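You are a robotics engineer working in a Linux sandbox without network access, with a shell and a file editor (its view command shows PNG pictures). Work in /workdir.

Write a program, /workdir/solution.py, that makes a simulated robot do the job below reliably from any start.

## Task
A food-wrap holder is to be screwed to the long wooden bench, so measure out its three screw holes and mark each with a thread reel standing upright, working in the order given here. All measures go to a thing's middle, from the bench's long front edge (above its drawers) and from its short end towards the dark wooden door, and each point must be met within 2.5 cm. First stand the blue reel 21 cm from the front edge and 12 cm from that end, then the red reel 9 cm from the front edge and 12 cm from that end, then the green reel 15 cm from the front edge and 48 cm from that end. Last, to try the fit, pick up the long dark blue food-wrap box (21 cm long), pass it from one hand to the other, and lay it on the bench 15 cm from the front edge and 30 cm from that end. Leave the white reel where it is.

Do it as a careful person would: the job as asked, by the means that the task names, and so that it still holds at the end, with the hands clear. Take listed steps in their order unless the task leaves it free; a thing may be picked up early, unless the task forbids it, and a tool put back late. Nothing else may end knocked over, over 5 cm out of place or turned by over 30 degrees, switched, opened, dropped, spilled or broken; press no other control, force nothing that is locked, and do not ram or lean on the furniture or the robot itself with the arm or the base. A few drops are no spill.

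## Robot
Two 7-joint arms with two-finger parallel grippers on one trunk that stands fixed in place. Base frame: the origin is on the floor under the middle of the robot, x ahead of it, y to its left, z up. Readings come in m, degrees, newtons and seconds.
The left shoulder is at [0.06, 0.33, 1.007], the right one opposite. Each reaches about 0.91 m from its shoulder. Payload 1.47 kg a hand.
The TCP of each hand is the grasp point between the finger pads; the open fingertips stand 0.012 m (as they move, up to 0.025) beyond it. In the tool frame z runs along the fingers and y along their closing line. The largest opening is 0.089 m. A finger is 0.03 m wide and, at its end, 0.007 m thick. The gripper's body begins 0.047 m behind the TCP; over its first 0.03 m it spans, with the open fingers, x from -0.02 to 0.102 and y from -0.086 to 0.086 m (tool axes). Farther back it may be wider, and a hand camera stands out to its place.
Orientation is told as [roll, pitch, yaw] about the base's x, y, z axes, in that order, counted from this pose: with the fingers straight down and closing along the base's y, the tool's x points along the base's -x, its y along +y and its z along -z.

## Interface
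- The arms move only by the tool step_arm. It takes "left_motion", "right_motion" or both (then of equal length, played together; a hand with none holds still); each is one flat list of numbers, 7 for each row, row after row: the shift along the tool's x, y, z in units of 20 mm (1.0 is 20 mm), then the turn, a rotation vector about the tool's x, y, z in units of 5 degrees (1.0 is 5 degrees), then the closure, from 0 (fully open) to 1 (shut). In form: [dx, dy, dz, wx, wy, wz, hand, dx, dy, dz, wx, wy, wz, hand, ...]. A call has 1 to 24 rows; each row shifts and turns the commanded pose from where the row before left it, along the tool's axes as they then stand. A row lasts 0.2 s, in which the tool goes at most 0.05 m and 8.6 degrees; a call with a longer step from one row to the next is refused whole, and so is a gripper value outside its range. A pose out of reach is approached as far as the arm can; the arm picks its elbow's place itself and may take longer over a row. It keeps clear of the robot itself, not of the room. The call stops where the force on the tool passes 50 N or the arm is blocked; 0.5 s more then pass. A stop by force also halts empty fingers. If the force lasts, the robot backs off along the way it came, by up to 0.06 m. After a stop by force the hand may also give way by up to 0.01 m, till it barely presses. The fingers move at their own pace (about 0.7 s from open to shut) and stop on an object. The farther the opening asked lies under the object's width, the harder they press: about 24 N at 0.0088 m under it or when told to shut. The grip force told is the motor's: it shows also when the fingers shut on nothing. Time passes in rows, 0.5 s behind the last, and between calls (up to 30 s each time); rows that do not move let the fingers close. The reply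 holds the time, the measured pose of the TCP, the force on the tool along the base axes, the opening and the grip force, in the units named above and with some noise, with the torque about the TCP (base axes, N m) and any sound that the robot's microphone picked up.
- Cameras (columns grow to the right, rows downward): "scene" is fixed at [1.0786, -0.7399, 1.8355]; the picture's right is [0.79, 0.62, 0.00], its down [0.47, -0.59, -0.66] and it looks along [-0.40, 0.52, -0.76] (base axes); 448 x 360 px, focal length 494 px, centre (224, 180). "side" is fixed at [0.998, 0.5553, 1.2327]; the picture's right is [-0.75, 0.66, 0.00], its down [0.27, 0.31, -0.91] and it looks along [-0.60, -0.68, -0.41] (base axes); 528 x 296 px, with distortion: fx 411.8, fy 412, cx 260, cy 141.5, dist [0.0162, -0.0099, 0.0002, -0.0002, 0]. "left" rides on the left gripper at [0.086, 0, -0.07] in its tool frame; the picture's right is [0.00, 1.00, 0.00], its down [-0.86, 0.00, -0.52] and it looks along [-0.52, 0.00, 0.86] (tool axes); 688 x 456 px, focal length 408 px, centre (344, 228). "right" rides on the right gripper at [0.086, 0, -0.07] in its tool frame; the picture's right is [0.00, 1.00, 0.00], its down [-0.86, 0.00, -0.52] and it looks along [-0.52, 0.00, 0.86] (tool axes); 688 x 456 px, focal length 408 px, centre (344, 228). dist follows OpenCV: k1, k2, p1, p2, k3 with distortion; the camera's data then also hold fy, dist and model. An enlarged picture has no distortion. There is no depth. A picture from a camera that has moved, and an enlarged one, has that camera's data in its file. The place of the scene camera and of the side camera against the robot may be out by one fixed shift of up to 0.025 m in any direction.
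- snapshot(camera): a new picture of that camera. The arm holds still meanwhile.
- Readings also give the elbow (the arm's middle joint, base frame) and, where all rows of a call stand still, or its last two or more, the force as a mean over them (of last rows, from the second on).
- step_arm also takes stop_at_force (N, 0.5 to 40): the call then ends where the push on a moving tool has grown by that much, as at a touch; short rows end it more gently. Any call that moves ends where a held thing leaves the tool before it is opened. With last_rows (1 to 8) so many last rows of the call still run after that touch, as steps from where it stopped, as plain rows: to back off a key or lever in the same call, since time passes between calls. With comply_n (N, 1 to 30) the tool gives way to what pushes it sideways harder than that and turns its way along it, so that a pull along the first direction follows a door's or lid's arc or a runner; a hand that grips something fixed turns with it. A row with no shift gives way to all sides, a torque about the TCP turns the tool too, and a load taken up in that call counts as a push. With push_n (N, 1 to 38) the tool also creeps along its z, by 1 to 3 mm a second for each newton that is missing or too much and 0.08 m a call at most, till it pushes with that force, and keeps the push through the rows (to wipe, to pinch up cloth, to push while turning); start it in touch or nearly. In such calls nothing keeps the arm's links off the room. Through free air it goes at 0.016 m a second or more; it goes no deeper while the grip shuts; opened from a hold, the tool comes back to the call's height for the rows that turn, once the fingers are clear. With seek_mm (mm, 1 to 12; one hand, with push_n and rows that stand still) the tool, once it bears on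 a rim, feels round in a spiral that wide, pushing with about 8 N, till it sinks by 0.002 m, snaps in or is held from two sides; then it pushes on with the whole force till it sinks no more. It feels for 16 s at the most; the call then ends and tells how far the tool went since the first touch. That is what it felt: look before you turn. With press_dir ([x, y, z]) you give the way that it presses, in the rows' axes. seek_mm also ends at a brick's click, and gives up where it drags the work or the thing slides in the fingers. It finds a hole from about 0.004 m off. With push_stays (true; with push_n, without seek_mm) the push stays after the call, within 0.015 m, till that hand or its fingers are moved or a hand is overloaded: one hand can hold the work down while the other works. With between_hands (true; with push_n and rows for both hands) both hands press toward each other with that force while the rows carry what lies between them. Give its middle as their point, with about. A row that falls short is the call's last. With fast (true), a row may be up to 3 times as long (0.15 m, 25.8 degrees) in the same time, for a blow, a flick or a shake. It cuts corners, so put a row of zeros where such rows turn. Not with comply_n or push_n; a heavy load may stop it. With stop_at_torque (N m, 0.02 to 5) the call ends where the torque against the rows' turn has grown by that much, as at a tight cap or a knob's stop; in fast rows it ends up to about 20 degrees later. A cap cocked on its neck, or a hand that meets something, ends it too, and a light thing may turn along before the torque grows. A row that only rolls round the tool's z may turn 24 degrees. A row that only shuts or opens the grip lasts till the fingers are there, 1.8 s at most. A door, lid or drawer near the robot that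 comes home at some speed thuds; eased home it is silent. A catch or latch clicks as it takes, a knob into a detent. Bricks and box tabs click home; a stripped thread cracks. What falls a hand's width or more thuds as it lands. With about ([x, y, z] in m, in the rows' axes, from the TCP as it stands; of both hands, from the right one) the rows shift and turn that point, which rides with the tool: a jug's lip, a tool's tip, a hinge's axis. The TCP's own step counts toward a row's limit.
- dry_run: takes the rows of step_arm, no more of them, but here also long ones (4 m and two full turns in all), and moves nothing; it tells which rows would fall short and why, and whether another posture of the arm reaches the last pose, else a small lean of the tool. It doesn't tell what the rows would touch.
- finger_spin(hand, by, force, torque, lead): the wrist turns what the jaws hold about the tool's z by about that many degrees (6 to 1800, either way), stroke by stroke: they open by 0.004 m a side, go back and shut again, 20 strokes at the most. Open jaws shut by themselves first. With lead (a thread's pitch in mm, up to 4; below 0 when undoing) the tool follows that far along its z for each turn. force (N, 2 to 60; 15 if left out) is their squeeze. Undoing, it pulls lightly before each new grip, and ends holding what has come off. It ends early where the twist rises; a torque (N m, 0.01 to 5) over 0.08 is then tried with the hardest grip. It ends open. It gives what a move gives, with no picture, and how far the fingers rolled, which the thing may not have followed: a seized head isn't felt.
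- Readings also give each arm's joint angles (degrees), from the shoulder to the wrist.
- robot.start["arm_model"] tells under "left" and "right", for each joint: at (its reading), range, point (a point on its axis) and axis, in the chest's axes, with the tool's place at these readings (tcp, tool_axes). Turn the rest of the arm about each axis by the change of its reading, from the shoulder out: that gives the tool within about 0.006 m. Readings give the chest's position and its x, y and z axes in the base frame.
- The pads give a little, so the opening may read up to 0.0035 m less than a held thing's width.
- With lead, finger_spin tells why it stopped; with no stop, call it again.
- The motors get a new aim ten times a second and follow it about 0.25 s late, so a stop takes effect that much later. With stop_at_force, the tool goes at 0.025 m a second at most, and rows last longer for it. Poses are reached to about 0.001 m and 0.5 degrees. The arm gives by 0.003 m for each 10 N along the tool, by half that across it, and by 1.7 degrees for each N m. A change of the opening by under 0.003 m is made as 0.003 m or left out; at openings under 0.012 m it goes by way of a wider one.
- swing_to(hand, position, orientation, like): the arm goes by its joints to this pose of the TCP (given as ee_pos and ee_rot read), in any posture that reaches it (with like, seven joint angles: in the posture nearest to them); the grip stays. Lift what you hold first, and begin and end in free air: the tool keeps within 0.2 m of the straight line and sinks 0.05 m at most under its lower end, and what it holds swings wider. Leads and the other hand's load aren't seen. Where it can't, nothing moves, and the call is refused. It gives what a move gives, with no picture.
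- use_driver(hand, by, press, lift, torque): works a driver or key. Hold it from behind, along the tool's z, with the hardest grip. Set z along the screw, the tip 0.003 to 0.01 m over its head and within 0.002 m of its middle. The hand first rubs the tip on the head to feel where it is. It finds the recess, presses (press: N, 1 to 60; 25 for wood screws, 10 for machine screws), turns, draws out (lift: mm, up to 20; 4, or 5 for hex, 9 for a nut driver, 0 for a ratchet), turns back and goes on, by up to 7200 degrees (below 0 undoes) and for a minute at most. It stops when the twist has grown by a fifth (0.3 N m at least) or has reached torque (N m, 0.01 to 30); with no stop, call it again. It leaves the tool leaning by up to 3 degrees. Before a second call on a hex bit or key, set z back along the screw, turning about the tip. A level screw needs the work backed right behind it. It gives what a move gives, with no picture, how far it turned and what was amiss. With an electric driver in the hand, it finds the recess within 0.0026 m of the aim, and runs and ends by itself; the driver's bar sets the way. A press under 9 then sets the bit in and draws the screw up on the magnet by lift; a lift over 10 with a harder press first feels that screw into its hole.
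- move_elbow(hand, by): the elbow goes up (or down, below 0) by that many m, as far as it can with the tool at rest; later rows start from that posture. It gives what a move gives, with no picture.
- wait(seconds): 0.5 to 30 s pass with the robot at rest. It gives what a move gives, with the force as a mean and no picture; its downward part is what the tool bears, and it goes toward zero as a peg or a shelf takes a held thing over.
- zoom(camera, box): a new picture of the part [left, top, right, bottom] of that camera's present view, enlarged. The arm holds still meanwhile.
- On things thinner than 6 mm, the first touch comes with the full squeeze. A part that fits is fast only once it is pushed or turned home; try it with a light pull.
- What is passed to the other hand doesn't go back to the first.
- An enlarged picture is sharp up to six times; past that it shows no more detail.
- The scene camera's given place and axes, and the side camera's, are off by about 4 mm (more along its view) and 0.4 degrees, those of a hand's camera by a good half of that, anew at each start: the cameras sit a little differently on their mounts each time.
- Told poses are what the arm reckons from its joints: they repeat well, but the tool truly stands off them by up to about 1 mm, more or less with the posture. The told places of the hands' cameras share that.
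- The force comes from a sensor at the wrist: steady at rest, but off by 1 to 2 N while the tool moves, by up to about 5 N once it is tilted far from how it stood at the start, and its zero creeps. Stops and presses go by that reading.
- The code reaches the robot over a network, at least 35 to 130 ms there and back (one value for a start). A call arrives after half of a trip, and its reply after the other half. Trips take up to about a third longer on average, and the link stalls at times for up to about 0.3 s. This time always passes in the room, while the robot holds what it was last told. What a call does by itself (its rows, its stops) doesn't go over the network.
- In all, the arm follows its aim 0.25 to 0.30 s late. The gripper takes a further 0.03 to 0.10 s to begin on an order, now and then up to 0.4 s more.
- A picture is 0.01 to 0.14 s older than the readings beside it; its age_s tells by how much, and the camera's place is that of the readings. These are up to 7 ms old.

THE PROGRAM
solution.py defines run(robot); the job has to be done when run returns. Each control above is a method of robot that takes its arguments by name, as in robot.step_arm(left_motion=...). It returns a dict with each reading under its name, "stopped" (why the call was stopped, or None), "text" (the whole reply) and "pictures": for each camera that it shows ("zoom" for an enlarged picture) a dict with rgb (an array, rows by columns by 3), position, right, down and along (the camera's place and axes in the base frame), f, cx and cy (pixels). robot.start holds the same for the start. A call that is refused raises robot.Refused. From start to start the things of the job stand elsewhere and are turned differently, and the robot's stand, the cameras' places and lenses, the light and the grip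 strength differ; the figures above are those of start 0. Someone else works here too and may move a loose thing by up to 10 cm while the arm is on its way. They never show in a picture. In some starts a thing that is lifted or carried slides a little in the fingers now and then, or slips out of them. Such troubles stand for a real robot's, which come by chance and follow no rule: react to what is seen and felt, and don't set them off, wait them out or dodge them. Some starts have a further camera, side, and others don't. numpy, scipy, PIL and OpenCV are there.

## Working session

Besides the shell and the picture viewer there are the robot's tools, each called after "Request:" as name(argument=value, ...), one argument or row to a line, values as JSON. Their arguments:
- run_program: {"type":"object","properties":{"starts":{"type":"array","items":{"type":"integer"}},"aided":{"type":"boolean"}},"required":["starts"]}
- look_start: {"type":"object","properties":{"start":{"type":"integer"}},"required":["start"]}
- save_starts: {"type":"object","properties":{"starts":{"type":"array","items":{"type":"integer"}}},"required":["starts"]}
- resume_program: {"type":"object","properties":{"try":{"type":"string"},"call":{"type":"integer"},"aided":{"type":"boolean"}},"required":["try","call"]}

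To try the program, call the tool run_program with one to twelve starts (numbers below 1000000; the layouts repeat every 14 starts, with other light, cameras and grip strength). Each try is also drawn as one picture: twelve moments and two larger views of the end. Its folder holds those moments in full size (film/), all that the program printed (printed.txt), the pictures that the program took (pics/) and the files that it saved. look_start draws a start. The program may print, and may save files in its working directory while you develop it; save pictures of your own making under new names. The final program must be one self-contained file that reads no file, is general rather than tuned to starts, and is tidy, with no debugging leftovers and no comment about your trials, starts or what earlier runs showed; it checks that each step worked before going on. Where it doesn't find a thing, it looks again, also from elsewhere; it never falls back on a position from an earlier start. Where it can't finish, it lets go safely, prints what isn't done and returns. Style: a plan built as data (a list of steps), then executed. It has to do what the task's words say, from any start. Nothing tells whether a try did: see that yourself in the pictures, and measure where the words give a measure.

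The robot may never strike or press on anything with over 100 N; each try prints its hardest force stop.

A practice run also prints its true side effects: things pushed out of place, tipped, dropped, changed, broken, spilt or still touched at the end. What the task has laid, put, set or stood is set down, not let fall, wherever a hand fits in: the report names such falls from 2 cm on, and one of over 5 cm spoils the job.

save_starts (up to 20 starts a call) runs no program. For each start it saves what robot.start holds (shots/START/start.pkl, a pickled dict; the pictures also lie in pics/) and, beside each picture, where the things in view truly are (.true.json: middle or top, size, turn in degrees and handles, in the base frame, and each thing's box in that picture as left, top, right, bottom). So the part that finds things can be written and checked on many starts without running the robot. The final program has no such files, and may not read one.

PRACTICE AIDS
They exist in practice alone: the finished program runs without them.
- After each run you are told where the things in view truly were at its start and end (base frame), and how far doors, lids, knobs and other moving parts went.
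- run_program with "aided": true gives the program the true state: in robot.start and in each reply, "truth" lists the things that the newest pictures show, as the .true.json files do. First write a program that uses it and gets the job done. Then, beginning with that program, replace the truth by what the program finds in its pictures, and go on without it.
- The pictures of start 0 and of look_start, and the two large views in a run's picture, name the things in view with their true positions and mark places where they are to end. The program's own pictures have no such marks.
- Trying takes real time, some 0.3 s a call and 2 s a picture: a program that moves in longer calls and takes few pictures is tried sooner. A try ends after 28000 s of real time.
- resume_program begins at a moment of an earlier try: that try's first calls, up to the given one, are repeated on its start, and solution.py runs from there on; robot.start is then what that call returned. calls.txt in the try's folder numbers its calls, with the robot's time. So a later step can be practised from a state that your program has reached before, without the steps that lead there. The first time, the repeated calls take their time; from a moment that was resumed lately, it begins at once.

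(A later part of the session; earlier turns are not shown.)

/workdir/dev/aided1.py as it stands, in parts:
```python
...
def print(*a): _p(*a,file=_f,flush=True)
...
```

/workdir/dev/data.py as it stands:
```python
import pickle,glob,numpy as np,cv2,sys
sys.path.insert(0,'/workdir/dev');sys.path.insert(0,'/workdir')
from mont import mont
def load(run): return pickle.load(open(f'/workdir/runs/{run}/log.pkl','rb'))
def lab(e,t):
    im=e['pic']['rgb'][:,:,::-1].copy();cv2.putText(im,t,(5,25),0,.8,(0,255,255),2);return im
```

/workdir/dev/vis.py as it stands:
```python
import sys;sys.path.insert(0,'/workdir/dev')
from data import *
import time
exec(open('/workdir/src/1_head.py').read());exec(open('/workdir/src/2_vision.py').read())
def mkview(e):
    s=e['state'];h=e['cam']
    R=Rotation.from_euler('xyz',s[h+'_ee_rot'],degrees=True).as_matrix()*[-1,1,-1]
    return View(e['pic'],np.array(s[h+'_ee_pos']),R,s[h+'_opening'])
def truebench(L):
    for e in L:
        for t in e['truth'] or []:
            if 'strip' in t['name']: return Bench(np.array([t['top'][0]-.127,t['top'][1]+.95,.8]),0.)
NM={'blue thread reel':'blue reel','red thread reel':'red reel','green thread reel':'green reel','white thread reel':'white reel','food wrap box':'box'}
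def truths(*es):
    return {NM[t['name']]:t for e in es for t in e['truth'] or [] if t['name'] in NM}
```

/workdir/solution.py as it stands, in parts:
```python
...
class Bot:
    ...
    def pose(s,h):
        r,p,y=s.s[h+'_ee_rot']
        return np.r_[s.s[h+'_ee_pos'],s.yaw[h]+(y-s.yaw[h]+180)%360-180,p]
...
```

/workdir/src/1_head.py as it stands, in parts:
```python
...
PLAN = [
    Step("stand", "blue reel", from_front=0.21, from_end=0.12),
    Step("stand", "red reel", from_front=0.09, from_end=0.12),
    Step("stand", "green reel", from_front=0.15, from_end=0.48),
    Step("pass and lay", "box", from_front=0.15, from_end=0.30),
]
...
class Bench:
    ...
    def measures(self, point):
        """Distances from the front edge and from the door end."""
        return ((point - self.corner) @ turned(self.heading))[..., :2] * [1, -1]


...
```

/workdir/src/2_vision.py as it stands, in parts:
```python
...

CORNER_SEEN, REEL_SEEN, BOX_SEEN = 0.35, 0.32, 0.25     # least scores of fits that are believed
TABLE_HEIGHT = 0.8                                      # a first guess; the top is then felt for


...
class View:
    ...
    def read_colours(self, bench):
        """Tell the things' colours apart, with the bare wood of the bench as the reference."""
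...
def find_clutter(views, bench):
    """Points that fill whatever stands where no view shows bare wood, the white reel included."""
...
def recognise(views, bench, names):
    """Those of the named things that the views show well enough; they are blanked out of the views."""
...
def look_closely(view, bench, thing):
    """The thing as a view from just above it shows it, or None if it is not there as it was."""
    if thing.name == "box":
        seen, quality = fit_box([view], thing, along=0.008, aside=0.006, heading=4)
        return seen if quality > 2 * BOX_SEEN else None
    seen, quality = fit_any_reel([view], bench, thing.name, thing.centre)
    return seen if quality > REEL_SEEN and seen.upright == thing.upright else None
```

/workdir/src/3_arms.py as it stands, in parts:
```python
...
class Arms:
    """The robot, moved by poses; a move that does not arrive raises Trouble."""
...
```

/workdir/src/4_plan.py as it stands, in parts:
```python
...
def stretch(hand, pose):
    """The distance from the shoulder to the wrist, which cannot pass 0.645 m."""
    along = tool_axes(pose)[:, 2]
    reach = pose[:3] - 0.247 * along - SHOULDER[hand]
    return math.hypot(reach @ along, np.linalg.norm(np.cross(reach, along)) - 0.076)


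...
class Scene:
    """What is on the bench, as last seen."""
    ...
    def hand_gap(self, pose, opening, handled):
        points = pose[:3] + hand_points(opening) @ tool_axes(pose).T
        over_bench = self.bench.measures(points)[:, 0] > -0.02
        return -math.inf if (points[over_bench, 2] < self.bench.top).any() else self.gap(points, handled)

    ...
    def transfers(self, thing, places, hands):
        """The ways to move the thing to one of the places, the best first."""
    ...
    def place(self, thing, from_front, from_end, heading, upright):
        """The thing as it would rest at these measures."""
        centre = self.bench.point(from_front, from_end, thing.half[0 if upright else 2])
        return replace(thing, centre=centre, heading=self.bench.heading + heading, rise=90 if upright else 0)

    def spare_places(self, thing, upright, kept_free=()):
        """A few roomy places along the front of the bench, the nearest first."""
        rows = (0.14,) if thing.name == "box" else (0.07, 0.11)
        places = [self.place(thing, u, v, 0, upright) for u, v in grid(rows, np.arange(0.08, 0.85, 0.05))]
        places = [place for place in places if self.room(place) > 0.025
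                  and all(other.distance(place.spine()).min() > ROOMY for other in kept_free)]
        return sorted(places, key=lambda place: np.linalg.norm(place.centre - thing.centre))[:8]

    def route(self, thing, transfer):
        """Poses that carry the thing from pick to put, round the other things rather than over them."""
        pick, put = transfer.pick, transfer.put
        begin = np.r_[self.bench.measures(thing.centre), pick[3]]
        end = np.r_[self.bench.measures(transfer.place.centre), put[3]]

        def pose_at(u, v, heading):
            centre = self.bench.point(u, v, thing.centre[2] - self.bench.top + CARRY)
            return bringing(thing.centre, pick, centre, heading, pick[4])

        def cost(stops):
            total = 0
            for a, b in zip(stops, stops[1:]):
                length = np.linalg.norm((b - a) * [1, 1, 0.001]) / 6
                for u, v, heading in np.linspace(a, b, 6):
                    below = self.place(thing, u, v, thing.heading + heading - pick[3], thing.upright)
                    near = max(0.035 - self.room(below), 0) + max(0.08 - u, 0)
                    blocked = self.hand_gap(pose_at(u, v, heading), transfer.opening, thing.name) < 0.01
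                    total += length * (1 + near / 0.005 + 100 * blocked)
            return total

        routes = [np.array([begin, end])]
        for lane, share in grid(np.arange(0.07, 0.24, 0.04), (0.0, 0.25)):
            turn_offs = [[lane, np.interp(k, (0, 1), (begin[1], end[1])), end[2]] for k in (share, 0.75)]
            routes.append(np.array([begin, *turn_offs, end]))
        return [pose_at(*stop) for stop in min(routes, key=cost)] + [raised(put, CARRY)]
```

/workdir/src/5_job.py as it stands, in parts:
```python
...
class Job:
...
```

```bash
cd /workdir && python - <<'EOF'
s=open('src/2_vision.py').read()
s=s.replace("CORNER_SEEN, REEL_SEEN, BOX_SEEN = 0.35, 0.32, 0.25     # least scores of fits that are believed\nTABLE_HEIGHT = 0.8                                      # a first guess; the top is then felt for\n",
"CORNER_SEEN, REEL_SEEN, BOX_SEEN, BOX_SEEN_WHOLE = 0.35, 0.32, 0.25, 0.62   # least scores of fits to believe\nTABLE_HEIGHT = 0.8          # a first guess; the top is then felt for\n")
s=s.replace("2 * BOX_SEEN","BOX_SEEN_WHOLE")
open('src/2_vision.py','w').write(s)
s=open('src/5_job.py').read()
s=s.replace("2 * BOX_SEEN","BOX_SEEN_WHOLE")
open('src/5_job.py','w').write(s)
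EOF
cat > dev/debug.py <<'EOF'


# ======================= development logging (not part of the final program)
import pickle as _pk, time as _t, sys as _sys
_f=open('dbg.txt','w');_LOG=[];_TR={}
def _d(*a): print(*a,file=_f,flush=True)
def _r(x,n=3): return np.round(np.array(x,float),n).tolist()
def _th(t): return None if t is None else f"{t.name} {_r(t.centre)} h{t.heading:.0f} r{t.rise:.0f}"+(f" w{2*t.half[1]}" if t.name=='box' else '')
_call=Arms.call
def _call2(self,control,**k):
    try: r=_call(self,control,**k)
    except Trouble as e: _d('   REFUSED',e);raise
    for t in r.get('truth') or []:
        if 'centre' in t and ('reel' in t['name'] or 'box' in t['name']):
            o=_TR.get(t['name'])
            if not o or np.linalg.norm(np.subtract(o['centre'],t['centre']))>.004 or o['tilt']!=t['tilt']: _d('        truth',t['name'],t['centre'],t['yaw'],t['tilt']);_TR[t['name']]=t
    if control=='snapshot':
        f=_sys._getframe(2);tag=f.f_code.co_name
        while tag in('look','<listcomp>'): f=f.f_back;tag=f.f_code.co_name
        h=k['camera'];_LOG.append(dict(tag=tag,cam=h,pic=r['pictures'][h],truth=r.get('truth'),state={a:b for a,b in self.state.items() if a not in('pictures','truth','arm_model')}))
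        _d('   pic',len(_LOG)-1,h,tag)
    elif control=='dry_run': _d('   dry',r['text'][:150])
    else:
        h=k.get('hand') or ('left' if 'left_motion' in k else 'right');old=self.state;self.state=r
        _d(f"{r['clock']:6.1f}",control[:5],h[0],_r(self.pose(h)[:3]),_r(self.pose(h)[3:],0),'op',r[h+'_opening'],r[h+'_finger_force'],'F',r[h+'_contact_force'],'q',[int(x) for x in r[h+'_joint angles']],(r['stopped'] or '')[:75],[(a,b) for a,b in r.items() if 'sound' in a or 'hear' in a or 'reach' in a] or '')
        self.state=old
    return r
Arms.call=_call2
def _wrapf(owner,name,show):
    fn=owner[name] if isinstance(owner,dict) else getattr(owner,name)
    def w(*a,**k):
        t=_t.process_time();r=fn(*a,**k);_d('  >',name,show(a,r),f'({_t.process_time()-t:.1f}s)');return r
    owner.__setitem__(name,w) if isinstance(owner,dict) else setattr(owner,name,w)
_g=globals()
_wrapf(_g,'find_reel',lambda a,r:f"{a[2]}: {_th(r[0])} q{r[1]:.2f}")
_wrapf(_g,'find_box',lambda a,r:f"{_th(r[0])} q{r[1]:.2f}")
_wrapf(_g,'look_closely',lambda a,r:_th(r))
_wrapf(_g,'sight_corner',lambda a,r:f"q{r[1]:.2f} {_r(r[2])} {r[3]:.1f}")
_wrapf(Job,'measure_bench',lambda a,r:f"{_r(a[0].bench.corner,4)} {a[0].bench.heading:.1f}")
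_wrapf(Job,'level_box',lambda a,r:_th(r))
_wrapf(Scene,'transfers',lambda a,r:len(r))
_wrapf(Job,'choose',lambda a,r:r and f"{r.hand} {r.opening:.3f} {_r(r.pick)} {_r(r.put)}")
_lg=Job.let_go_safely
def _lg2(self): _d('!!! TROUBLE',_sys.exc_info()[1]);_lg(self)
Job.let_go_safely=_lg2
_run=run
def run(robot):
    try: _run(robot)
    finally: _pk.dump(_LOG,open('log.pkl','wb'))
EOF
cat > dev/build.sh <<'EOF'
#!/bin/bash
cd /workdir
cat src/*.py > solution.py
for f in "$@"; do cat dev/$f.py >> solution.py; done
python -c "import ast;ast.parse(open('solution.py').read())" && wc -l solution.py
EOF
chmod +x dev/build.sh
cat > dev/t_plan.py <<'EOF'
from vis import *
exec(open('/workdir/src/4_plan.py').read())
np.set_printoptions(precision=3,suppress=True,linewidth=170)
def show(tag,S,th,places,hands=('left','right')):
    t=time.time();T=S.transfers(th,places,hands);t1=time.time()-t
    if not T: print(tag,'NONE',round(t1,1));return
    x=T[0];t=time.time();w=S.route(th,x);t2=time.time()-t
    print(tag,len(T),x.hand,round(x.opening,3),x.pick,x.put,'gap %.3f %.3f'%(S.hand_gap(x.pick,x.opening,th.name),S.hand_gap(x.put,x.opening,th.name)),'%.1f %.1f'%(t1,t2),[S.bench.measures(p[:3]).round(2).tolist() for p in w[1:-2]])
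for run in ['005_start0','005_start3','005_start7','005_start10','005_start11']:
    L=load(run);B=truebench(L);print(run)
    idx=[i for i,e in enumerate(L) if e['tag']=='survey' and e['cam']=='left'];done=set()
    for i in idx:
        vs=[mkview(x).read_colours(B) for x in L[i:i+2]]
        th=recognise(vs,B,[p.thing for p in PLAN]);S=Scene(B,th,find_clutter(vs,B))
        for p in PLAN:
            if p.thing not in th: continue
            t=th[p.thing]
            if t.name!='box' and not t.upright:
                if p.thing not in done: done.add(p.thing);print('  lying',t.centre,round(t.heading));show('  right '+p.thing,S,t,S.spare_places(t,True))
                continue
            if np.linalg.norm(B.measures(t.centre)-[p.from_front,p.from_end])>.02:
                show('  '+p.thing,S,t,[S.place(t,p.from_front-.03*(t.name=='box'),p.from_end,90,t.name!='box')]);break
EOF
cd dev && python t_plan.py
```

```text
005_start0
  blue reel 28 left 0.057 [  0.69    0.003   0.833 -15.     16.   ] [ 0.676  0.25   0.833 -0.    16.   ] gap 0.016 0.033 0.2 0.1 [[0.23, 0.31], [0.23, 0.18]]
  red reel 44 left 0.057 [  0.603  -0.029   0.831 -30.      8.   ] [  0.558   0.25    0.831 -15.      8.   ] gap 0.042 0.054 0.3 0.1 [[0.11, 0.33], [0.11, 0.19]]
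  green reel 44 left 0.057 [  0.642   0.091   0.833 -15.     16.   ] [  0.617  -0.107   0.833 -45.     16.   ] gap 0.057 0.060 0.3 0.1 []
  lying [ 0.603 -0.045  0.816] 68
  right green reel 144 right 0.057 [ 0.604 -0.044  0.831 67.654 -5.   ] [ 0.567 -0.067  0.824 30.    75.   ] gap 0.036 0.060 0.6 0.1 []
  box 1 right 0.071 [ 0.569 -0.445  0.836 -0.367 40.   ] [ 0.59   0.01   0.836 90.    40.   ] gap 0.060 0.022 0.0 0.1 [[0.19, 0.75], [0.19, 0.49]]
005_start3
  blue reel 28 left 0.057 [  0.684  -0.012   0.833 -30.     16.   ] [ 0.676  0.25   0.833 -0.    16.   ] gap 0.023 0.037 0.2 0.1 []
  lying [0.674 0.173 0.816] 79
  right blue reel 80 left 0.057 [  0.675   0.181   0.833  79.27  -25.   ] [  0.564   0.194   0.831 -15.     55.   ] gap 0.014 0.060 0.3 0.1 []
  red reel 44 left 0.057 [  0.581  -0.012   0.829 -60.      0.   ] [  0.56    0.25    0.829 -15.      0.   ] gap 0.022 0.050 0.4 0.1 []
  green reel 48 right 0.057 [ 0.612  0.061  0.833 30.    16.   ] [ 0.617 -0.111  0.833 15.    16.   ] gap 0.060 0.060 0.3 0.1 []
  green reel 52 right 0.057 [ 0.618 -0.053  0.829 30.     0.   ] [ 0.62  -0.11   0.829 15.     0.   ] gap 0.055 0.060 0.3 0.1 []
  box 1 right 0.071 [ 0.482 -0.339  0.836 -0.158 40.   ] [ 0.59   0.01   0.836 90.    40.   ] gap 0.060 0.043 0.0 0.1 [[0.07, 0.67], [0.07, 0.46]]
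005_start7
  blue reel 32 left 0.057 [  0.662  -0.009   0.833 -30.     16.   ] [ 0.676  0.25   0.833 -0.    16.   ] gap 0.017 0.042 0.3 0.1 [[0.23, 0.32], [0.23, 0.19]]
  red reel 44 left 0.057 [  0.602  -0.007   0.831 -15.      8.   ] [  0.558   0.25    0.831 -15.      8.   ] gap 0.017 0.053 0.3 0.1 [[0.11, 0.38], [0.11, 0.18]]
  lying [0.593 0.13  0.816] 65
  right red reel 112 left 0.057 [  0.595   0.134   0.832  65.298 -15.   ] [  0.565   0.144   0.827 -15.     65.   ] gap 0.017 0.060 0.4 0.1 []
  green reel 48 left 0.057 [  0.642   0.063   0.833 -30.     16.   ] [  0.617  -0.107   0.833 -45.     16.   ] gap 0.047 0.016 0.3 0.1 []
  box 2 right 0.071 [ 0.623 -0.195  0.836 -3.233 40.   ] [ 0.59   0.01   0.836 90.    40.   ] gap 0.012 0.042 0.0 0.1 [[0.23, 0.56], [0.23, 0.43]]
  box 2 right 0.071 [ 0.665  0.015  0.836 93.288 40.   ] [ 0.59   0.01   0.836 90.    40.   ] gap 0.028 0.042 0.0 0.1 [[0.19, 0.36], [0.19, 0.36]]
005_start10
  blue reel 20 left 0.057 [  0.704   0.007   0.833 -30.     24.   ] [ 0.724  0.25   0.833 -0.    24.   ] gap 0.025 0.055 0.2 0.1 []
  red reel 40 left 0.057 [  0.62   -0.011   0.831 -60.      8.   ] [  0.608   0.25    0.831 -15.      8.   ] gap 0.016 0.053 0.3 0.1 [[0.19, 0.38], [0.19, 0.19]]
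  red reel 40 left 0.057 [  0.614   0.168   0.829 -15.      0.   ] [  0.61    0.25    0.829 -15.      0.   ] gap 0.036 0.037 0.3 0.1 []
  green reel 40 right 0.057 [ 0.64   0.053  0.833 30.    16.   ] [ 0.667 -0.111  0.833 15.    16.   ] gap 0.060 0.049 0.3 0.1 []
  box 1 right 0.071 [ 0.67  -0.268  0.836 -0.909 40.   ] [ 0.64   0.01   0.836 90.    40.   ] gap 0.060 0.044 0.0 0.1 [[0.23, 0.61], [0.23, 0.44]]
005_start11
  blue reel 32 left 0.057 [  0.684  -0.      0.833 -15.     16.   ] [ 0.676  0.25   0.833 -0.    16.   ] gap 0.021 0.037 0.3 0.1 []
  red reel 44 left 0.057 [  0.596   0.006   0.829 -60.      0.   ] [  0.56    0.25    0.829 -15.      0.   ] gap 0.020 0.036 0.4 0.1 [[0.07, 0.3], [0.07, 0.18]]
  green reel 44 left 0.057 [  0.612   0.078   0.833 -30.     24.   ] [  0.62   -0.104   0.833 -90.     24.   ] gap 0.060 0.021 0.4 0.1 [[0.15, 0.34], [0.15, 0.43]]
  box 4 right 0.071 [ 0.586 -0.173  0.836  0.072 40.   ] [ 0.59   0.01   0.836 90.    40.   ] gap 0.004 0.043 0.0 0.1 [[0.23, 0.6], [0.23, 0.42]]
```

```bash
cd /workdir && python - <<'EOF'
s=open('src/4_plan.py').read()
old='''                    blocked = self.hand_gap(pose_at(u, v, heading), transfer.opening, thing.name) < 0.01
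'''
new='''                    pose = pose_at(u, v, heading)
                    blocked = (self.hand_gap(pose, transfer.opening, thing.name) < 0.01
                               or stretch(transfer.hand, pose) > 0.625)
'''
assert old in s
s=s.replace(old,new).replace("np.arange(0.07, 0.24, 0.04)","np.arange(0.08, 0.23, 0.035)")
open('src/4_plan.py','w').write(s)
EOF
dev/build.sh debug
```

```text
1074 solution.py
```

Request:
run_program(
  starts=[0,3],
  aided=true,
)

```text
start 0: the program ran to its end; ended at 192 s after 94 calls; force stops 0; side effects: none; picture: runs/007_start0/film.png
truly, at the start (base frame, m): blue thread reel middle [0.696, 0.006, 0.82], turned 62.0 degrees; front edge strip top [0.597, -0.58, 0.8], turned -90.0 degrees; red thread reel middle [0.602, -0.027, 0.82], turned 172.0 degrees; green thread reel middle [0.644, 0.091, 0.82], turned -150.0 degrees; food wrap box middle [0.631, -0.448, 0.825], turned 180.0 degrees
truly, at the end (base frame, m): blue thread reel middle [0.68, 0.249, 0.82], turned 73.0 degrees; front edge strip top [0.597, -0.58, 0.8], turned -90.0 degrees; red thread reel middle [0.561, 0.249, 0.82], turned -172.0 degrees; green thread reel middle [0.622, -0.111, 0.82], turned -180.0 degrees; food wrap box middle [0.62, 0.071, 0.825], turned -90.0 degrees
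truly, parts that move: spoon drawer slides from 0 (shut) to 320 (open) mm: 0 at the start, 0 to 0 on the way, 0 at the end; egg steamer start key slides from 0 (shut) to 3 (open) mm: -0 at the start, -0 to -0 on the way, -0 at the end; chopstick drawer slides from 0 (shut) to 320 (open) mm: 0 at the start, 0 to 0 on the way, 0 at the end; coffee mix drawer slides from 0 (shut) to 320 (open) mm: 0 at the start, 0 to 0 on the way, 0 at the end
Done: stand the blue reel, 21 cm from the front edge and 12 cm from the end.
Done: stand the red reel, 9 cm from the front edge and 12 cm from the end.
Done: stand the green reel, 15 cm from the front edge and 48 cm from the end.
Done: pass and lay the box, 15 cm from the front edge and 30 cm from the end.

start 3: the program ran to its end; ended at 176 s after 87 calls; force stops 0; side effects: none; picture: runs/007_start3/film.png
truly, at the start (base frame, m): blue thread reel middle [0.688, -0.014, 0.82], turned 146.0 degrees; front edge strip top [0.597, -0.58, 0.8], turned -90.0 degrees; red thread reel middle [0.582, -0.013, 0.82], turned -128.0 degrees; green thread reel middle [0.615, 0.062, 0.82], turned -60.0 degrees; food wrap box middle [0.546, -0.336, 0.825], turned 180.0 degrees
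truly, at the end (base frame, m): blue thread reel middle [0.682, 0.252, 0.82], turned 176.0 degrees; front edge strip top [0.597, -0.58, 0.8], turned -90.0 degrees; red thread reel middle [0.561, 0.251, 0.82], turned -83.0 degrees; green thread reel middle [0.62, -0.107, 0.82], turned -75.0 degrees; food wrap box middle [0.619, 0.068, 0.825], turned -90.0 degrees
truly, parts that move: spoon drawer slides from 0 (shut) to 320 (open) mm: 0 at the start, 0 to 0 on the way, 0 at the end; egg steamer start key slides from 0 (shut) to 3 (open) mm: -0 at the start, -0 to -0 on the way, -0 at the end; chopstick drawer slides from 0 (shut) to 320 (open) mm: 0 at the start, 0 to 0 on the way, 0 at the end
Done: stand the blue reel, 21 cm from the front edge and 12 cm from the end.
Done: stand the red reel, 9 cm from the front edge and 12 cm from the end.
Done: stand the green reel, 15 cm from the front edge and 48 cm from the end.
Done: pass and lay the box, 15 cm from the front edge and 30 cm from the end.
```

```bash
cd /workdir && cut -c1-190 runs/007_start0/dbg.txt
```

```text
        truth blue thread reel [0.696, 0.006, 0.82] 62.0 0
        truth red thread reel [0.602, -0.027, 0.82] 172.0 0
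        truth green thread reel [0.644, 0.091, 0.82] -150.0 0
        truth food wrap box [0.631, -0.448, 0.825] 180.0 0
        truth white thread reel [0.76, 0.03, 0.82] 180.0 0
   5.1 step_ l [0.66, 0.3, 1.099] [-30.0, 10.0] op 0.0 19.9 F [0.0, -0.3, -0.3] q [47, 35, -72, 72, 40, 88, -48]  
   pic 0 left measure_bench
  > sight_corner q0.71 [0.47, 0.368, 0.8] 0.2 (1.2s)
   8.8 step_ l [0.58, 0.151, 1.101] [-30.0, 10.0] op 0.0 20.0 F [0.1, 0.1, -0.4] q [85, 29, -88, 88, 35, 82, -33]  
   pic 1 left measure_bench
  > sight_corner q0.82 [0.469, 0.37, 0.8] 0.2 (1.3s)
  13.3 step_ l [0.541, 0.288, 0.867] [-10.0, 10.0] op 0.0 20.0 F [0.2, 0.2, -0.5] q [84, 33, -83, 129, 49, 47, -39]  
  16.4 step_ l [0.541, 0.288, 0.826] [-10.0, 10.0] op 0.0 19.4 F [0.0, 0.3, 0.4] q [77, 34, -74, 129, 54, 42, -43] stopped in row 13 (left hand): the force on the tool changed by as much as 
  17.4 step_ l [0.541, 0.288, 0.826] [-10.0, 10.0] op 0.0 19.7 F [0.2, 0.5, -0.3] q [77, 34, -74, 130, 54, 41, -43] stopped in row 2 (left hand): the force on the tool changed by as much as 
  19.0 step_ l [0.541, 0.288, 0.986] [-10.0, 10.0] op 0.0 19.3 F [0.3, 0.8, -0.3] q [97, 31, -104, 120, 37, 63, -32]  
  > measure_bench [0.4692, 0.3695, 0.7992] 0.2 (2.7s)
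  24.1 step_ l [0.421, 0.199, 1.09] [-180.0, -15.0] op 0.0 19.1 F [0.9, 0.1, -0.9] q [159, 36, -148, 128, 17, 69, -175]  
  28.8 swing l [0.422, 0.198, 1.091] [-180.0, -15.0] op 0.0 19.8 F [0.6, 0.2, -0.8] q [56, -33, -24, 127, -22, 71, -140]  
  30.0 step_ r [0.422, -0.231, 1.089] [180.0, -15.0] op 0.0 18.4 F [0.4, 0.1, -0.2] q [50, -35, -23, 129, -21, 71, -146]  
   pic 2 left survey
   pic 3 right survey
  > find_box box [0.63, -0.446, 0.824] h-0 r0 w0.045 q0.42 (1.2s)
  > find_reel blue reel: blue reel [0.694, 0.003, 0.819] h0 r90 q0.65 (0.3s)
  > find_reel red reel: red reel [0.606, -0.03, 0.819] h0 r90 q0.72 (0.3s)
  > find_reel green reel: green reel [0.648, 0.089, 0.819] h0 r90 q0.67 (0.3s)
  > transfers 28 (0.2s)
   dry every row is in reach
  > choose left 0.057 [0.691, 0.004, 0.832, -15.0, 16.0] [0.676, 0.25, 0.832, 0.0, 16.0] (0.1s)
  38.1 step_ l [0.692, 0.003, 0.962] [-15.0, 16.0] op 0.0571 0.1 F [0.7, -0.2, -1.1] q [51, 42, -36, 68, 24, 59, 1]  
  39.3 step_ l [0.691, 0.004, 0.898] [-15.0, 16.0] op 0.0571 0.0 F [0.9, 0.2, -0.6] q [52, 45, -36, 75, 27, 51, 0]  
   pic 4 left line_up
  > look_closely blue reel [0.695, 0.004, 0.819] h0 r90 (0.1s)
  40.3 step_ l [0.691, 0.004, 0.896] [-15.0, 16.0] op 0.0571 0.0 F [0.5, 0.6, -0.4] q [52, 45, -36, 75, 27, 51, 0]  
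  43.5 step_ l [0.692, 0.006, 0.831] [-15.0, 16.0] op 0.0571 0.0 F [0.9, 0.1, -0.6] q [51, 50, -33, 78, 29, 43, -2]  
  44.7 step_ l [0.692, 0.006, 0.832] [-15.0, 16.0] op 0.0312 23.5 F [0.8, 0.1, -0.4] q [51, 50, -32, 78, 29, 43, -2]  
        truth blue thread reel [0.647, 0.234, 0.879] 73.0 1
  50.4 step_ l [0.644, 0.234, 0.891] [0.0, 16.0] op 0.0304 24.0 F [0.5, 0.5, -0.6] q [54, 26, -49, 110, 27, 38, -7]  
        truth blue thread reel [0.68, 0.249, 0.878] 73.0 0
  51.6 step_ l [0.676, 0.249, 0.891] [0.0, 16.0] op 0.0304 23.6 F [0.7, 0.2, -0.5] q [47, 31, -45, 103, 29, 41, -10]  
        truth blue thread reel [0.679, 0.25, 0.82] 73.0 0
  55.6 step_ l [0.675, 0.249, 0.832] [0.0, 16.0] op 0.0304 24.2 F [0.5, 0.3, 0.0] q [44, 36, -41, 105, 36, 34, -15] stopped in row 17 (left hand): the force on the tool changed by as much as
  56.6 step_ l [0.675, 0.249, 0.832] [0.0, 16.0] op 0.0571 0.0 F [0.3, 0.3, -0.3] q [44, 36, -41, 105, 36, 34, -15]  
  58.0 step_ l [0.675, 0.25, 0.897] [0.0, 16.0] op 0.0571 0.0 F [0.5, 0.4, -0.6] q [48, 30, -46, 103, 29, 41, -10]  
  59.2 step_ l [0.675, 0.25, 0.992] [0.0, 16.0] op 0.0571 0.0 F [0.5, 0.2, -0.7] q [51, 24, -51, 95, 22, 54, -6]  
  64.6 step_ l [0.43, 0.202, 1.084] [-173.0, -14.0] op 0.0 17.4 F [0.7, 0.3, -0.6] q [60, -31, -28, 126, -25, 72, -132]  
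  65.4 step_ l [0.42, 0.199, 1.089] [-180.0, -15.0] op 0.0 17.3 F [0.9, 0.6, -0.6] q [61, -35, -28, 127, -25, 72, -138]  
   pic 5 left survey
   pic 6 right survey
  > find_box box [0.629, -0.446, 0.824] h-0 r0 w0.045 q0.42 (1.2s)
  > find_reel blue reel: blue reel [0.684, 0.25, 0.819] h0 r90 q0.99 (0.3s)
  > find_reel red reel: red reel [0.605, -0.03, 0.819] h0 r90 q0.71 (0.3s)
  > find_reel green reel: green reel [0.648, 0.089, 0.819] h0 r90 q0.67 (0.3s)
  > transfers 44 (0.4s)
   dry every row is in reach
  > choose left 0.057 [0.604, -0.029, 0.83, -30.0, 8.0] [0.558, 0.25, 0.83, -15.0, 8.0] (0.1s)
  73.8 step_ l [0.603, -0.029, 0.894] [-30.0, 8.0] op 0.0576 0.0 F [0.4, 0.4, -0.4] q [59, 38, -35, 84, 24, 56, -10]  
   pic 7 left line_up
  > look_closely red reel [0.6, -0.028, 0.819] h0 r90 (0.1s)
  74.8 step_ l [0.599, -0.027, 0.895] [-30.0, 8.0] op 0.0576 0.0 F [0.1, 0.2, -0.8] q [60, 37, -35, 85, 24, 56, -10]  
  78.0 step_ l [0.599, -0.028, 0.83] [-30.0, 8.0] op 0.0576 0.1 F [0.3, -0.1, -0.5] q [58, 41, -31, 89, 27, 48, -12]  
  79.2 step_ l [0.599, -0.028, 0.831] [-30.0, 8.0] op 0.0295 24.2 F [0.2, 0.1, -0.4] q [58, 41, -31, 89, 27, 48, -12]  
        truth red thread reel [0.561, 0.249, 0.88] -172.0 1
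  84.0 step_ l [0.558, 0.25, 0.89] [-15.0, 8.0] op 0.0295 23.7 F [0.4, 0.5, -0.7] q [59, 11, -52, 124, 14, 41, -16]  
        truth red thread reel [0.561, 0.249, 0.82] -172.0 0
  87.9 step_ l [0.559, 0.25, 0.831] [-15.0, 8.0] op 0.0295 24.1 F [0.1, 0.1, -0.2] q [55, 19, -46, 126, 26, 34, -24] stopped in row 17 (left hand): the force on the tool changed by as much a
  89.1 step_ l [0.559, 0.25, 0.831] [-15.0, 8.0] op 0.0576 0.0 F [0.3, 0.2, -0.4] q [55, 19, -46, 126, 26, 34, -24]  
  90.5 step_ l [0.558, 0.251, 0.896] [-15.0, 8.0] op 0.0576 0.1 F [0.3, 0.1, -0.3] q [60, 10, -52, 123, 13, 42, -15]  
  91.7 step_ l [0.558, 0.25, 0.99] [-15.0, 8.0] op 0.0576 0.1 F [0.2, 0.1, -0.8] q [62, 0, -53, 115, 0, 56, -6]  
  96.8 step_ l [0.42, 0.199, 1.089] [-180.0, -15.0] op 0.0 19.4 F [0.6, 0.3, -0.7] q [79, -41, -38, 126, -36, 79, -129]  
   pic 8 left survey
   pic 9 right survey
  > find_box box [0.629, -0.446, 0.824] h-0 r0 w0.045 q0.41 (1.2s)
  > find_reel blue reel: blue reel [0.684, 0.25, 0.819] h0 r90 q0.98 (0.3s)
  > find_reel red reel: red reel [0.564, 0.25, 0.819] h0 r90 q0.92 (0.3s)
  > find_reel green reel: green reel [0.648, 0.089, 0.819] h0 r90 q0.66 (0.3s)
  > transfers 40 (0.3s)
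   dry every row is in reach
  > choose left 0.057 [0.645, 0.09, 0.832, -15.0, 16.0] [0.618, -0.107, 0.832, -45.0, 16.0] (0.1s)
 105.0 step_ l [0.645, 0.091, 0.96] [-15.0, 16.0] op 0.0571 0.1 F [0.4, 0.4, -0.4] q [72, 36, -63, 94, 39, 55, -15]  
 106.0 step_ l [0.645, 0.092, 0.897] [-15.0, 16.0] op 0.0571 0.1 F [0.2, 0.4, -0.7] q [70, 40, -59, 98, 44, 48, -19]  
   pic 10 left line_up
  > look_closely green reel [0.642, 0.09, 0.819] h0 r90 (0.1s)
 107.0 step_ l [0.639, 0.09, 0.897] [-15.0, 16.0] op 0.0571 0.0 F [0.3, 0.1, -1.0] q [72, 39, -59, 100, 44, 48, -19]  
 110.2 step_ l [0.638, 0.09, 0.832] [-15.0, 16.0] op 0.0571 0.1 F [0.2, -0.1, -0.9] q [68, 44, -52, 102, 49, 40, -22]  
 111.4 step_ l [0.638, 0.09, 0.831] [-15.0, 16.0] op 0.0319 23.5 F [0.8, 0.1, -1.1] q [68, 44, -52, 102, 49, 40, -22]  
        truth green thread reel [0.623, -0.111, 0.881] -180.0 0
 115.9 step_ l [0.619, -0.107, 0.892] [-45.0, 16.0] op 0.0319 24.1 F [0.4, 0.0, -1.0] q [67, 49, -45, 74, 43, 55, -29]  
        truth green thread reel [0.622, -0.111, 0.82] -180.0 0
 120.1 step_ l [0.618, -0.107, 0.831] [-45.0, 16.0] op 0.0319 23.4 F [0.4, 0.1, -0.2] q [65, 53, -41, 77, 46, 48, -31] stopped in row 18 (left hand): the force on the tool changed by as much
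 121.3 step_ l [0.618, -0.107, 0.831] [-45.0, 16.0] op 0.0576 0.1 F [0.0, 0.0, -0.6] q [65, 53, -41, 77, 46, 48, -31]  
 122.7 step_ l [0.619, -0.106, 0.896] [-45.0, 16.0] op 0.0576 0.1 F [0.0, -0.1, -1.1] q [66, 48, -43, 75, 41, 55, -28]  
 124.0 step_ l [0.618, -0.107, 0.991] [-45.0, 16.0] op 0.0576 0.1 F [-0.1, 0.2, -0.7] q [64, 45, -47, 64, 38, 67, -24]  
 128.4 step_ l [0.42, 0.199, 1.088] [-180.0, -15.0] op 0.0 18.9 F [0.4, -0.3, -1.4] q [73, -39, -35, 127, -32, 76, -132]  
   pic 11 left survey
   pic 12 right survey
  > find_box box [0.629, -0.446, 0.824] h-0 r0 w0.045 q0.41 (1.2s)
  > find_reel blue reel: blue reel [0.684, 0.25, 0.819] h0 r90 q0.97 (0.3s)
  > find_reel red reel: red reel [0.565, 0.25, 0.819] h0 r90 q0.91 (0.3s)
  > find_reel green reel: green reel [0.625, -0.114, 0.819] h0 r90 q0.58 (0.3s)
  > transfers 1 (0.0s)
   dry every row is in reach
  > choose right 0.071 [0.569, -0.445, 0.835, -0.453, 40.0] [0.59, 0.01, 0.835, 90.2, 40.0] (0.2s)
 136.3 step_ r [0.557, -0.429, 1.003] [14.0, 36.0] op 0.0712 0.1 F [0.6, -0.4, 0.2] q [19, -14, -32, 137, 20, 24, -45]  
 138.0 step_ r [0.569, -0.446, 0.901] [-0.0, 40.0] op 0.0712 0.1 F [0.4, -0.2, 0.7] q [48, 5, -56, 136, 85, 8, -88]  
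   pic 13 right line_up
  > look_closely box [0.63, -0.449, 0.824] h-0 r0 w0.045 (0.2s)
 139.2 step_ r [0.57, -0.449, 0.9] [-0.0, 40.0] op 0.0712 0.1 F [0.1, -0.5, 0.1] q [47, 6, -55, 135, 85, 8, -88]  
 142.4 step_ r [0.57, -0.449, 0.834] [0.0, 40.0] op 0.0712 0.0 F [0.3, -0.2, 1.0] q [42, 20, -53, 132, 112, 19, -109]  
 143.4 step_ r [0.57, -0.449, 0.835] [0.0, 40.0] op 0.048 0.4 F [0.2, 0.0, 0.8] q [42, 20, -53, 132, 112, 19, -109]  
 144.4 step_ r [0.57, -0.449, 0.835] [0.0, 40.0] op 0.0449 3.5 F [0.4, 0.6, 0.9] q [42, 20, -53, 132, 112, 19, -109]  
        truth food wrap box [0.552, -0.299, 0.874] -90.0 10
 150.2 step_ r [0.552, -0.359, 0.895] [90.0, 40.0] op 0.0449 3.4 F [0.3, -0.5, -1.3] q [23, 26, -49, 108, 55, 84, -138]  
        truth food wrap box [0.59, 0.071, 0.875] -90.0 10
 155.0 step_ r [0.589, 0.01, 0.896] [90.0, 40.0] op 0.0449 2.8 F [0.0, 0.1, -0.7] q [51, 31, -34, 100, 68, 59, -109]  
   pic 14 left level_box
        truth food wrap box [0.591, 0.071, 0.877] -90.0 1
 156.6 step_ r [0.59, 0.008, 0.886] [90.0, 51.0] op 0.0449 3.0 F [0.0, -0.2, -0.6] q [44, 32, -30, 102, 80, 63, -120]  
   pic 15 left level_box
  > level_box box [0.589, 0.074, 0.884] h90 r-0 w0.045 (0.6s)
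 161.2 step_ l [0.589, 0.172, 0.939] [-90.0, 40.0] op 0.0768 0.0 F [-0.9, -0.7, -0.6] q [52, 28, -60, 106, 66, 79, -121]  
 164.2 step_ l [0.588, 0.134, 0.892] [-90.0, 40.0] op 0.0768 0.0 F [-0.6, -0.8, -0.4] q [54, 32, -56, 107, 72, 74, -123]  
 165.2 step_ l [0.588, 0.134, 0.892] [-90.0, 40.0] op 0.048 0.2 F [-0.4, -0.9, -0.4] q [54, 32, -56, 107, 72, 74, -123]  
 166.2 step_ l [0.589, 0.135, 0.892] [-90.0, 40.0] op 0.0449 3.7 F [1.3, -0.5, -0.6] q [54, 32, -56, 107, 72, 74, -123]  
        truth food wrap box [0.589, 0.074, 0.858] -90.0 19
 167.4 step_ r [0.59, 0.008, 0.887] [90.0, 51.0] op 0.0764 0.0 F [0.1, -0.4, 0.7] q [44, 31, -30, 102, 80, 63, -120]  
 169.2 step_ r [0.59, -0.101, 0.973] [90.0, 51.0] op 0.0764 0.1 F [0.1, 0.1, 0.4] q [39, 20, -38, 105, 68, 74, -117]  
 172.8 step_ r [0.421, -0.231, 1.09] [181.0, -15.0] op 0.0 19.2 F [0.1, -0.2, 0.7] q [54, -36, -26, 129, -24, 72, -144]  
   pic 16 right level_box
        truth food wrap box [0.589, 0.078, 0.864] -90.0 22
 174.6 step_ l [0.589, 0.142, 0.9] [-90.0, 59.0] op 0.0449 3.8 F [-0.4, -1.5, -2.0] q [40, 35, -50, 108, 84, 89, -134]  
   pic 17 right level_box
        truth food wrap box [0.589, 0.079, 0.885] -90.0 22
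 176.0 step_ l [0.589, 0.144, 0.921] [-90.0, 60.0] op 0.0449 4.3 F [-0.5, -1.6, -2.2] q [41, 32, -50, 108, 83, 89, -132]  
   pic 18 right level_box
 177.2 step_ l [0.589, 0.144, 0.922] [-90.0, 60.0] op 0.0449 4.2 F [-0.7, -1.5, -2.2] q [41, 32, -50, 108, 83, 89, -132]  
  > level_box box [0.589, 0.078, 0.884] h-90 r-22 w0.045 (0.9s)
        truth food wrap box [0.621, 0.077, 0.864] -90.0 22
 179.6 step_ l [0.621, 0.145, 0.896] [-90.0, 82.0] op 0.0449 3.5 F [-0.2, -2.1, -1.9] q [22, 47, -37, 98, 98, 106, -139]  
        truth food wrap box [0.62, 0.072, 0.828] -90.0 2
 183.1 step_ l [0.62, 0.146, 0.845] [-90.0, 82.0] op 0.0449 3.8 F [-0.7, -2.2, -1.6] q [21, 53, -35, 96, 100, 106, -143] stopped in row 15 (left hand): the force on the tool changed by as mu
        truth food wrap box [0.62, 0.071, 0.827] -90.0 1
 184.3 step_ l [0.62, 0.145, 0.844] [-90.0, 82.0] op 0.0449 3.6 F [-1.0, -2.3, -0.9] q [21, 53, -35, 96, 100, 106, -143] stopped in row 3 (left hand): the force on the tool changed by as muc
        truth food wrap box [0.62, 0.071, 0.825] -90.0 0
 185.5 step_ l [0.62, 0.145, 0.844] [-90.0, 82.0] op 0.0703 0.1 F [-0.9, -2.4, 0.2] q [21, 53, -35, 96, 100, 106, -143]  
 186.9 step_ l [0.62, 0.145, 0.909] [-90.0, 82.0] op 0.0703 0.2 F [-0.9, -1.8, -0.3] q [22, 45, -36, 99, 97, 106, -138]  
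 188.1 step_ l [0.62, 0.145, 1.004] [-90.0, 81.0] op 0.0703 0.1 F [-0.7, -2.1, 0.0] q [25, 34, -40, 99, 94, 105, -129]  
 192.3 step_ l [0.42, 0.199, 1.089] [-180.0, -15.0] op 0.0 19.5 F [1.2, 0.1, -0.8] q [68, -37, -32, 127, -30, 74, -134]  
   pic 19 left survey
   pic 20 right survey
  > find_box box [0.625, 0.07, 0.824] h89 r0 w0.045 q1.02 (1.1s)
  > find_reel blue reel: blue reel [0.685, 0.25, 0.819] h0 r90 q0.98 (0.3s)
  > find_reel red reel: red reel [0.564, 0.25, 0.819] h0 r90 q0.90 (0.3s)
  > find_reel green reel: green reel [0.626, -0.114, 0.819] h0 r90 q0.62 (0.2s)
```

View /workdir/runs/007_start0/film.png

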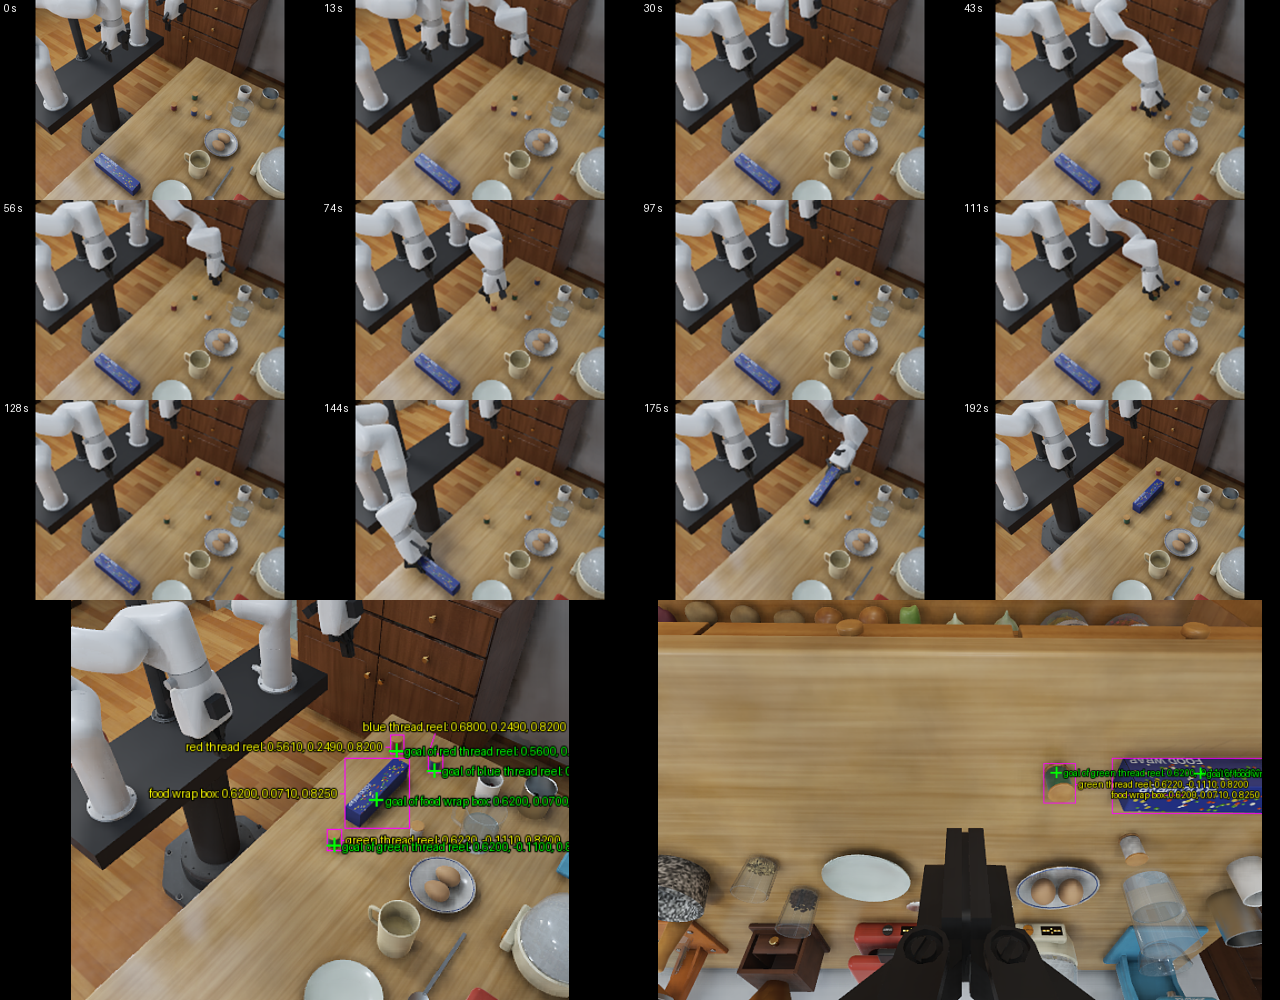

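```bash
cd /workdir && for r in runs/005_*; do echo -n "$r: "; grep -E "^[0-9.]+ right grip" $r/dbg.txt | head -1 | cut -d' ' -f4,5 | tr '\n' ' '; grep -E "^[0-9.]+ left grip" $r/dbg.txt | tail -2 | head -1 | cut -d' ' -f4,5 | tr '\n' ' '; grep -E "^[0-9.]+ left grip" $r/dbg.txt | head -1 | cut -d' ' -f4,5; done; grep -E "TROUBLE|truth food|level_box|op 0.04" runs/007_start3/dbg.txt | cut -c1-130
```

```text
runs/005_start0: 0.0437 23.1 0.0413 20.6 0.0319 24.4
runs/005_start1: 0.0439 27.3 0.0424 26.7 0.0316 28.2
runs/005_start10: 0.0436 26.9 0.0409 25.3 0.0295 27.7
runs/005_start11: 0.0424 25.4 0.0392 23.5 0.0297 27.5
runs/005_start13: 0.0439 20.6 0.0424 20.0 0.0312 21.0
runs/005_start2: 0.0429 21.0 0.04 19.3 0.0317 22.9
runs/005_start3: 0.0432 26.2 0.0397 24.4 0.0317 27.6
runs/005_start5: 0.0441 27.8 0.0432 26.0 0.0315 27.4
runs/005_start6: 0.0441 27.3 0.0435 26.9 0.0316 27.7
runs/005_start7: 0.044 27.5 0.0429 27.0 0.032 27.7
runs/005_start8: 0.0433 25.9 0.0399 23.9 0.0312 27.7
runs/005_start9: 0.0415 24.0 0.0372 22.8 0.0317 27.9
        truth food wrap box [0.546, -0.336, 0.825] 180.0 0
 135.4 step_ r [0.483, -0.336, 0.836] [-1.0, 40.0] op 0.048 0.2 F [-1.0, -1.4, 2.0] q [-18, 2, 17, 166, 0, -29, -1]  
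 136.2 step_ r [0.483, -0.336, 0.836] [-0.0, 40.0] op 0.0448 4.2 F [-1.0, -1.7, 2.1] q [-18, 2, 17, 166, 0, -29, -1]  
        truth food wrap box [0.551, -0.194, 0.878] -89.0 7
 141.8 step_ r [0.551, -0.258, 0.895] [90.0, 40.0] op 0.0448 3.7 F [0.0, -0.9, -1.8] q [101, -74, -89, 117, -40, 60, -63]  
        truth food wrap box [0.589, 0.077, 0.879] -89.0 6
 145.5 step_ r [0.59, 0.012, 0.896] [90.0, 40.0] op 0.0448 4.2 F [-0.4, -0.8, -1.5] q [143, -69, -99, 102, -44, 43, -42]  
   pic 15 left level_box
        truth food wrap box [0.589, 0.076, 0.883] -89.0 1
 146.9 step_ r [0.59, 0.01, 0.892] [90.0, 48.0] op 0.0448 4.3 F [-0.3, -0.8, -1.5] q [140, -75, -98, 104, -44, 38, -46]  
   pic 16 left level_box
  > level_box box [0.589, 0.077, 0.886] h90 r-0 w0.045 (0.6s)
        truth food wrap box [0.589, 0.077, 0.882] -89.0 0
 155.7 step_ l [0.588, 0.137, 0.894] [-90.0, 40.0] op 0.048 0.2 F [-0.1, 1.3, 0.8] q [125, -47, -107, 113, -7, 40, -76]  
 156.7 step_ l [0.589, 0.138, 0.894] [-90.0, 40.0] op 0.0448 4.8 F [0.8, 2.1, 0.8] q [125, -47, -107, 113, -7, 40, -76]  
        truth food wrap box [0.588, 0.076, 0.88] -89.0 3
   pic 17 right level_box
  > level_box box [0.589, 0.08, 0.875] h-90 r-2 w0.045 (0.3s)
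        truth food wrap box [0.62, 0.069, 0.891] -90.0 1
 164.5 step_ l [0.62, 0.131, 0.903] [-90.0, 42.0] op 0.0448 4.4 F [-0.4, 1.5, -0.6] q [131, -51, -109, 105, -8, 44, -76]  
        truth food wrap box [0.619, 0.068, 0.826] -90.0 0
 168.9 step_ l [0.62, 0.129, 0.836] [-90.0, 42.0] op 0.0448 4.1 F [-0.2, 1.1, -0.7] q [134, -57, -115, 106, -12, 38, -78] stopped 
```

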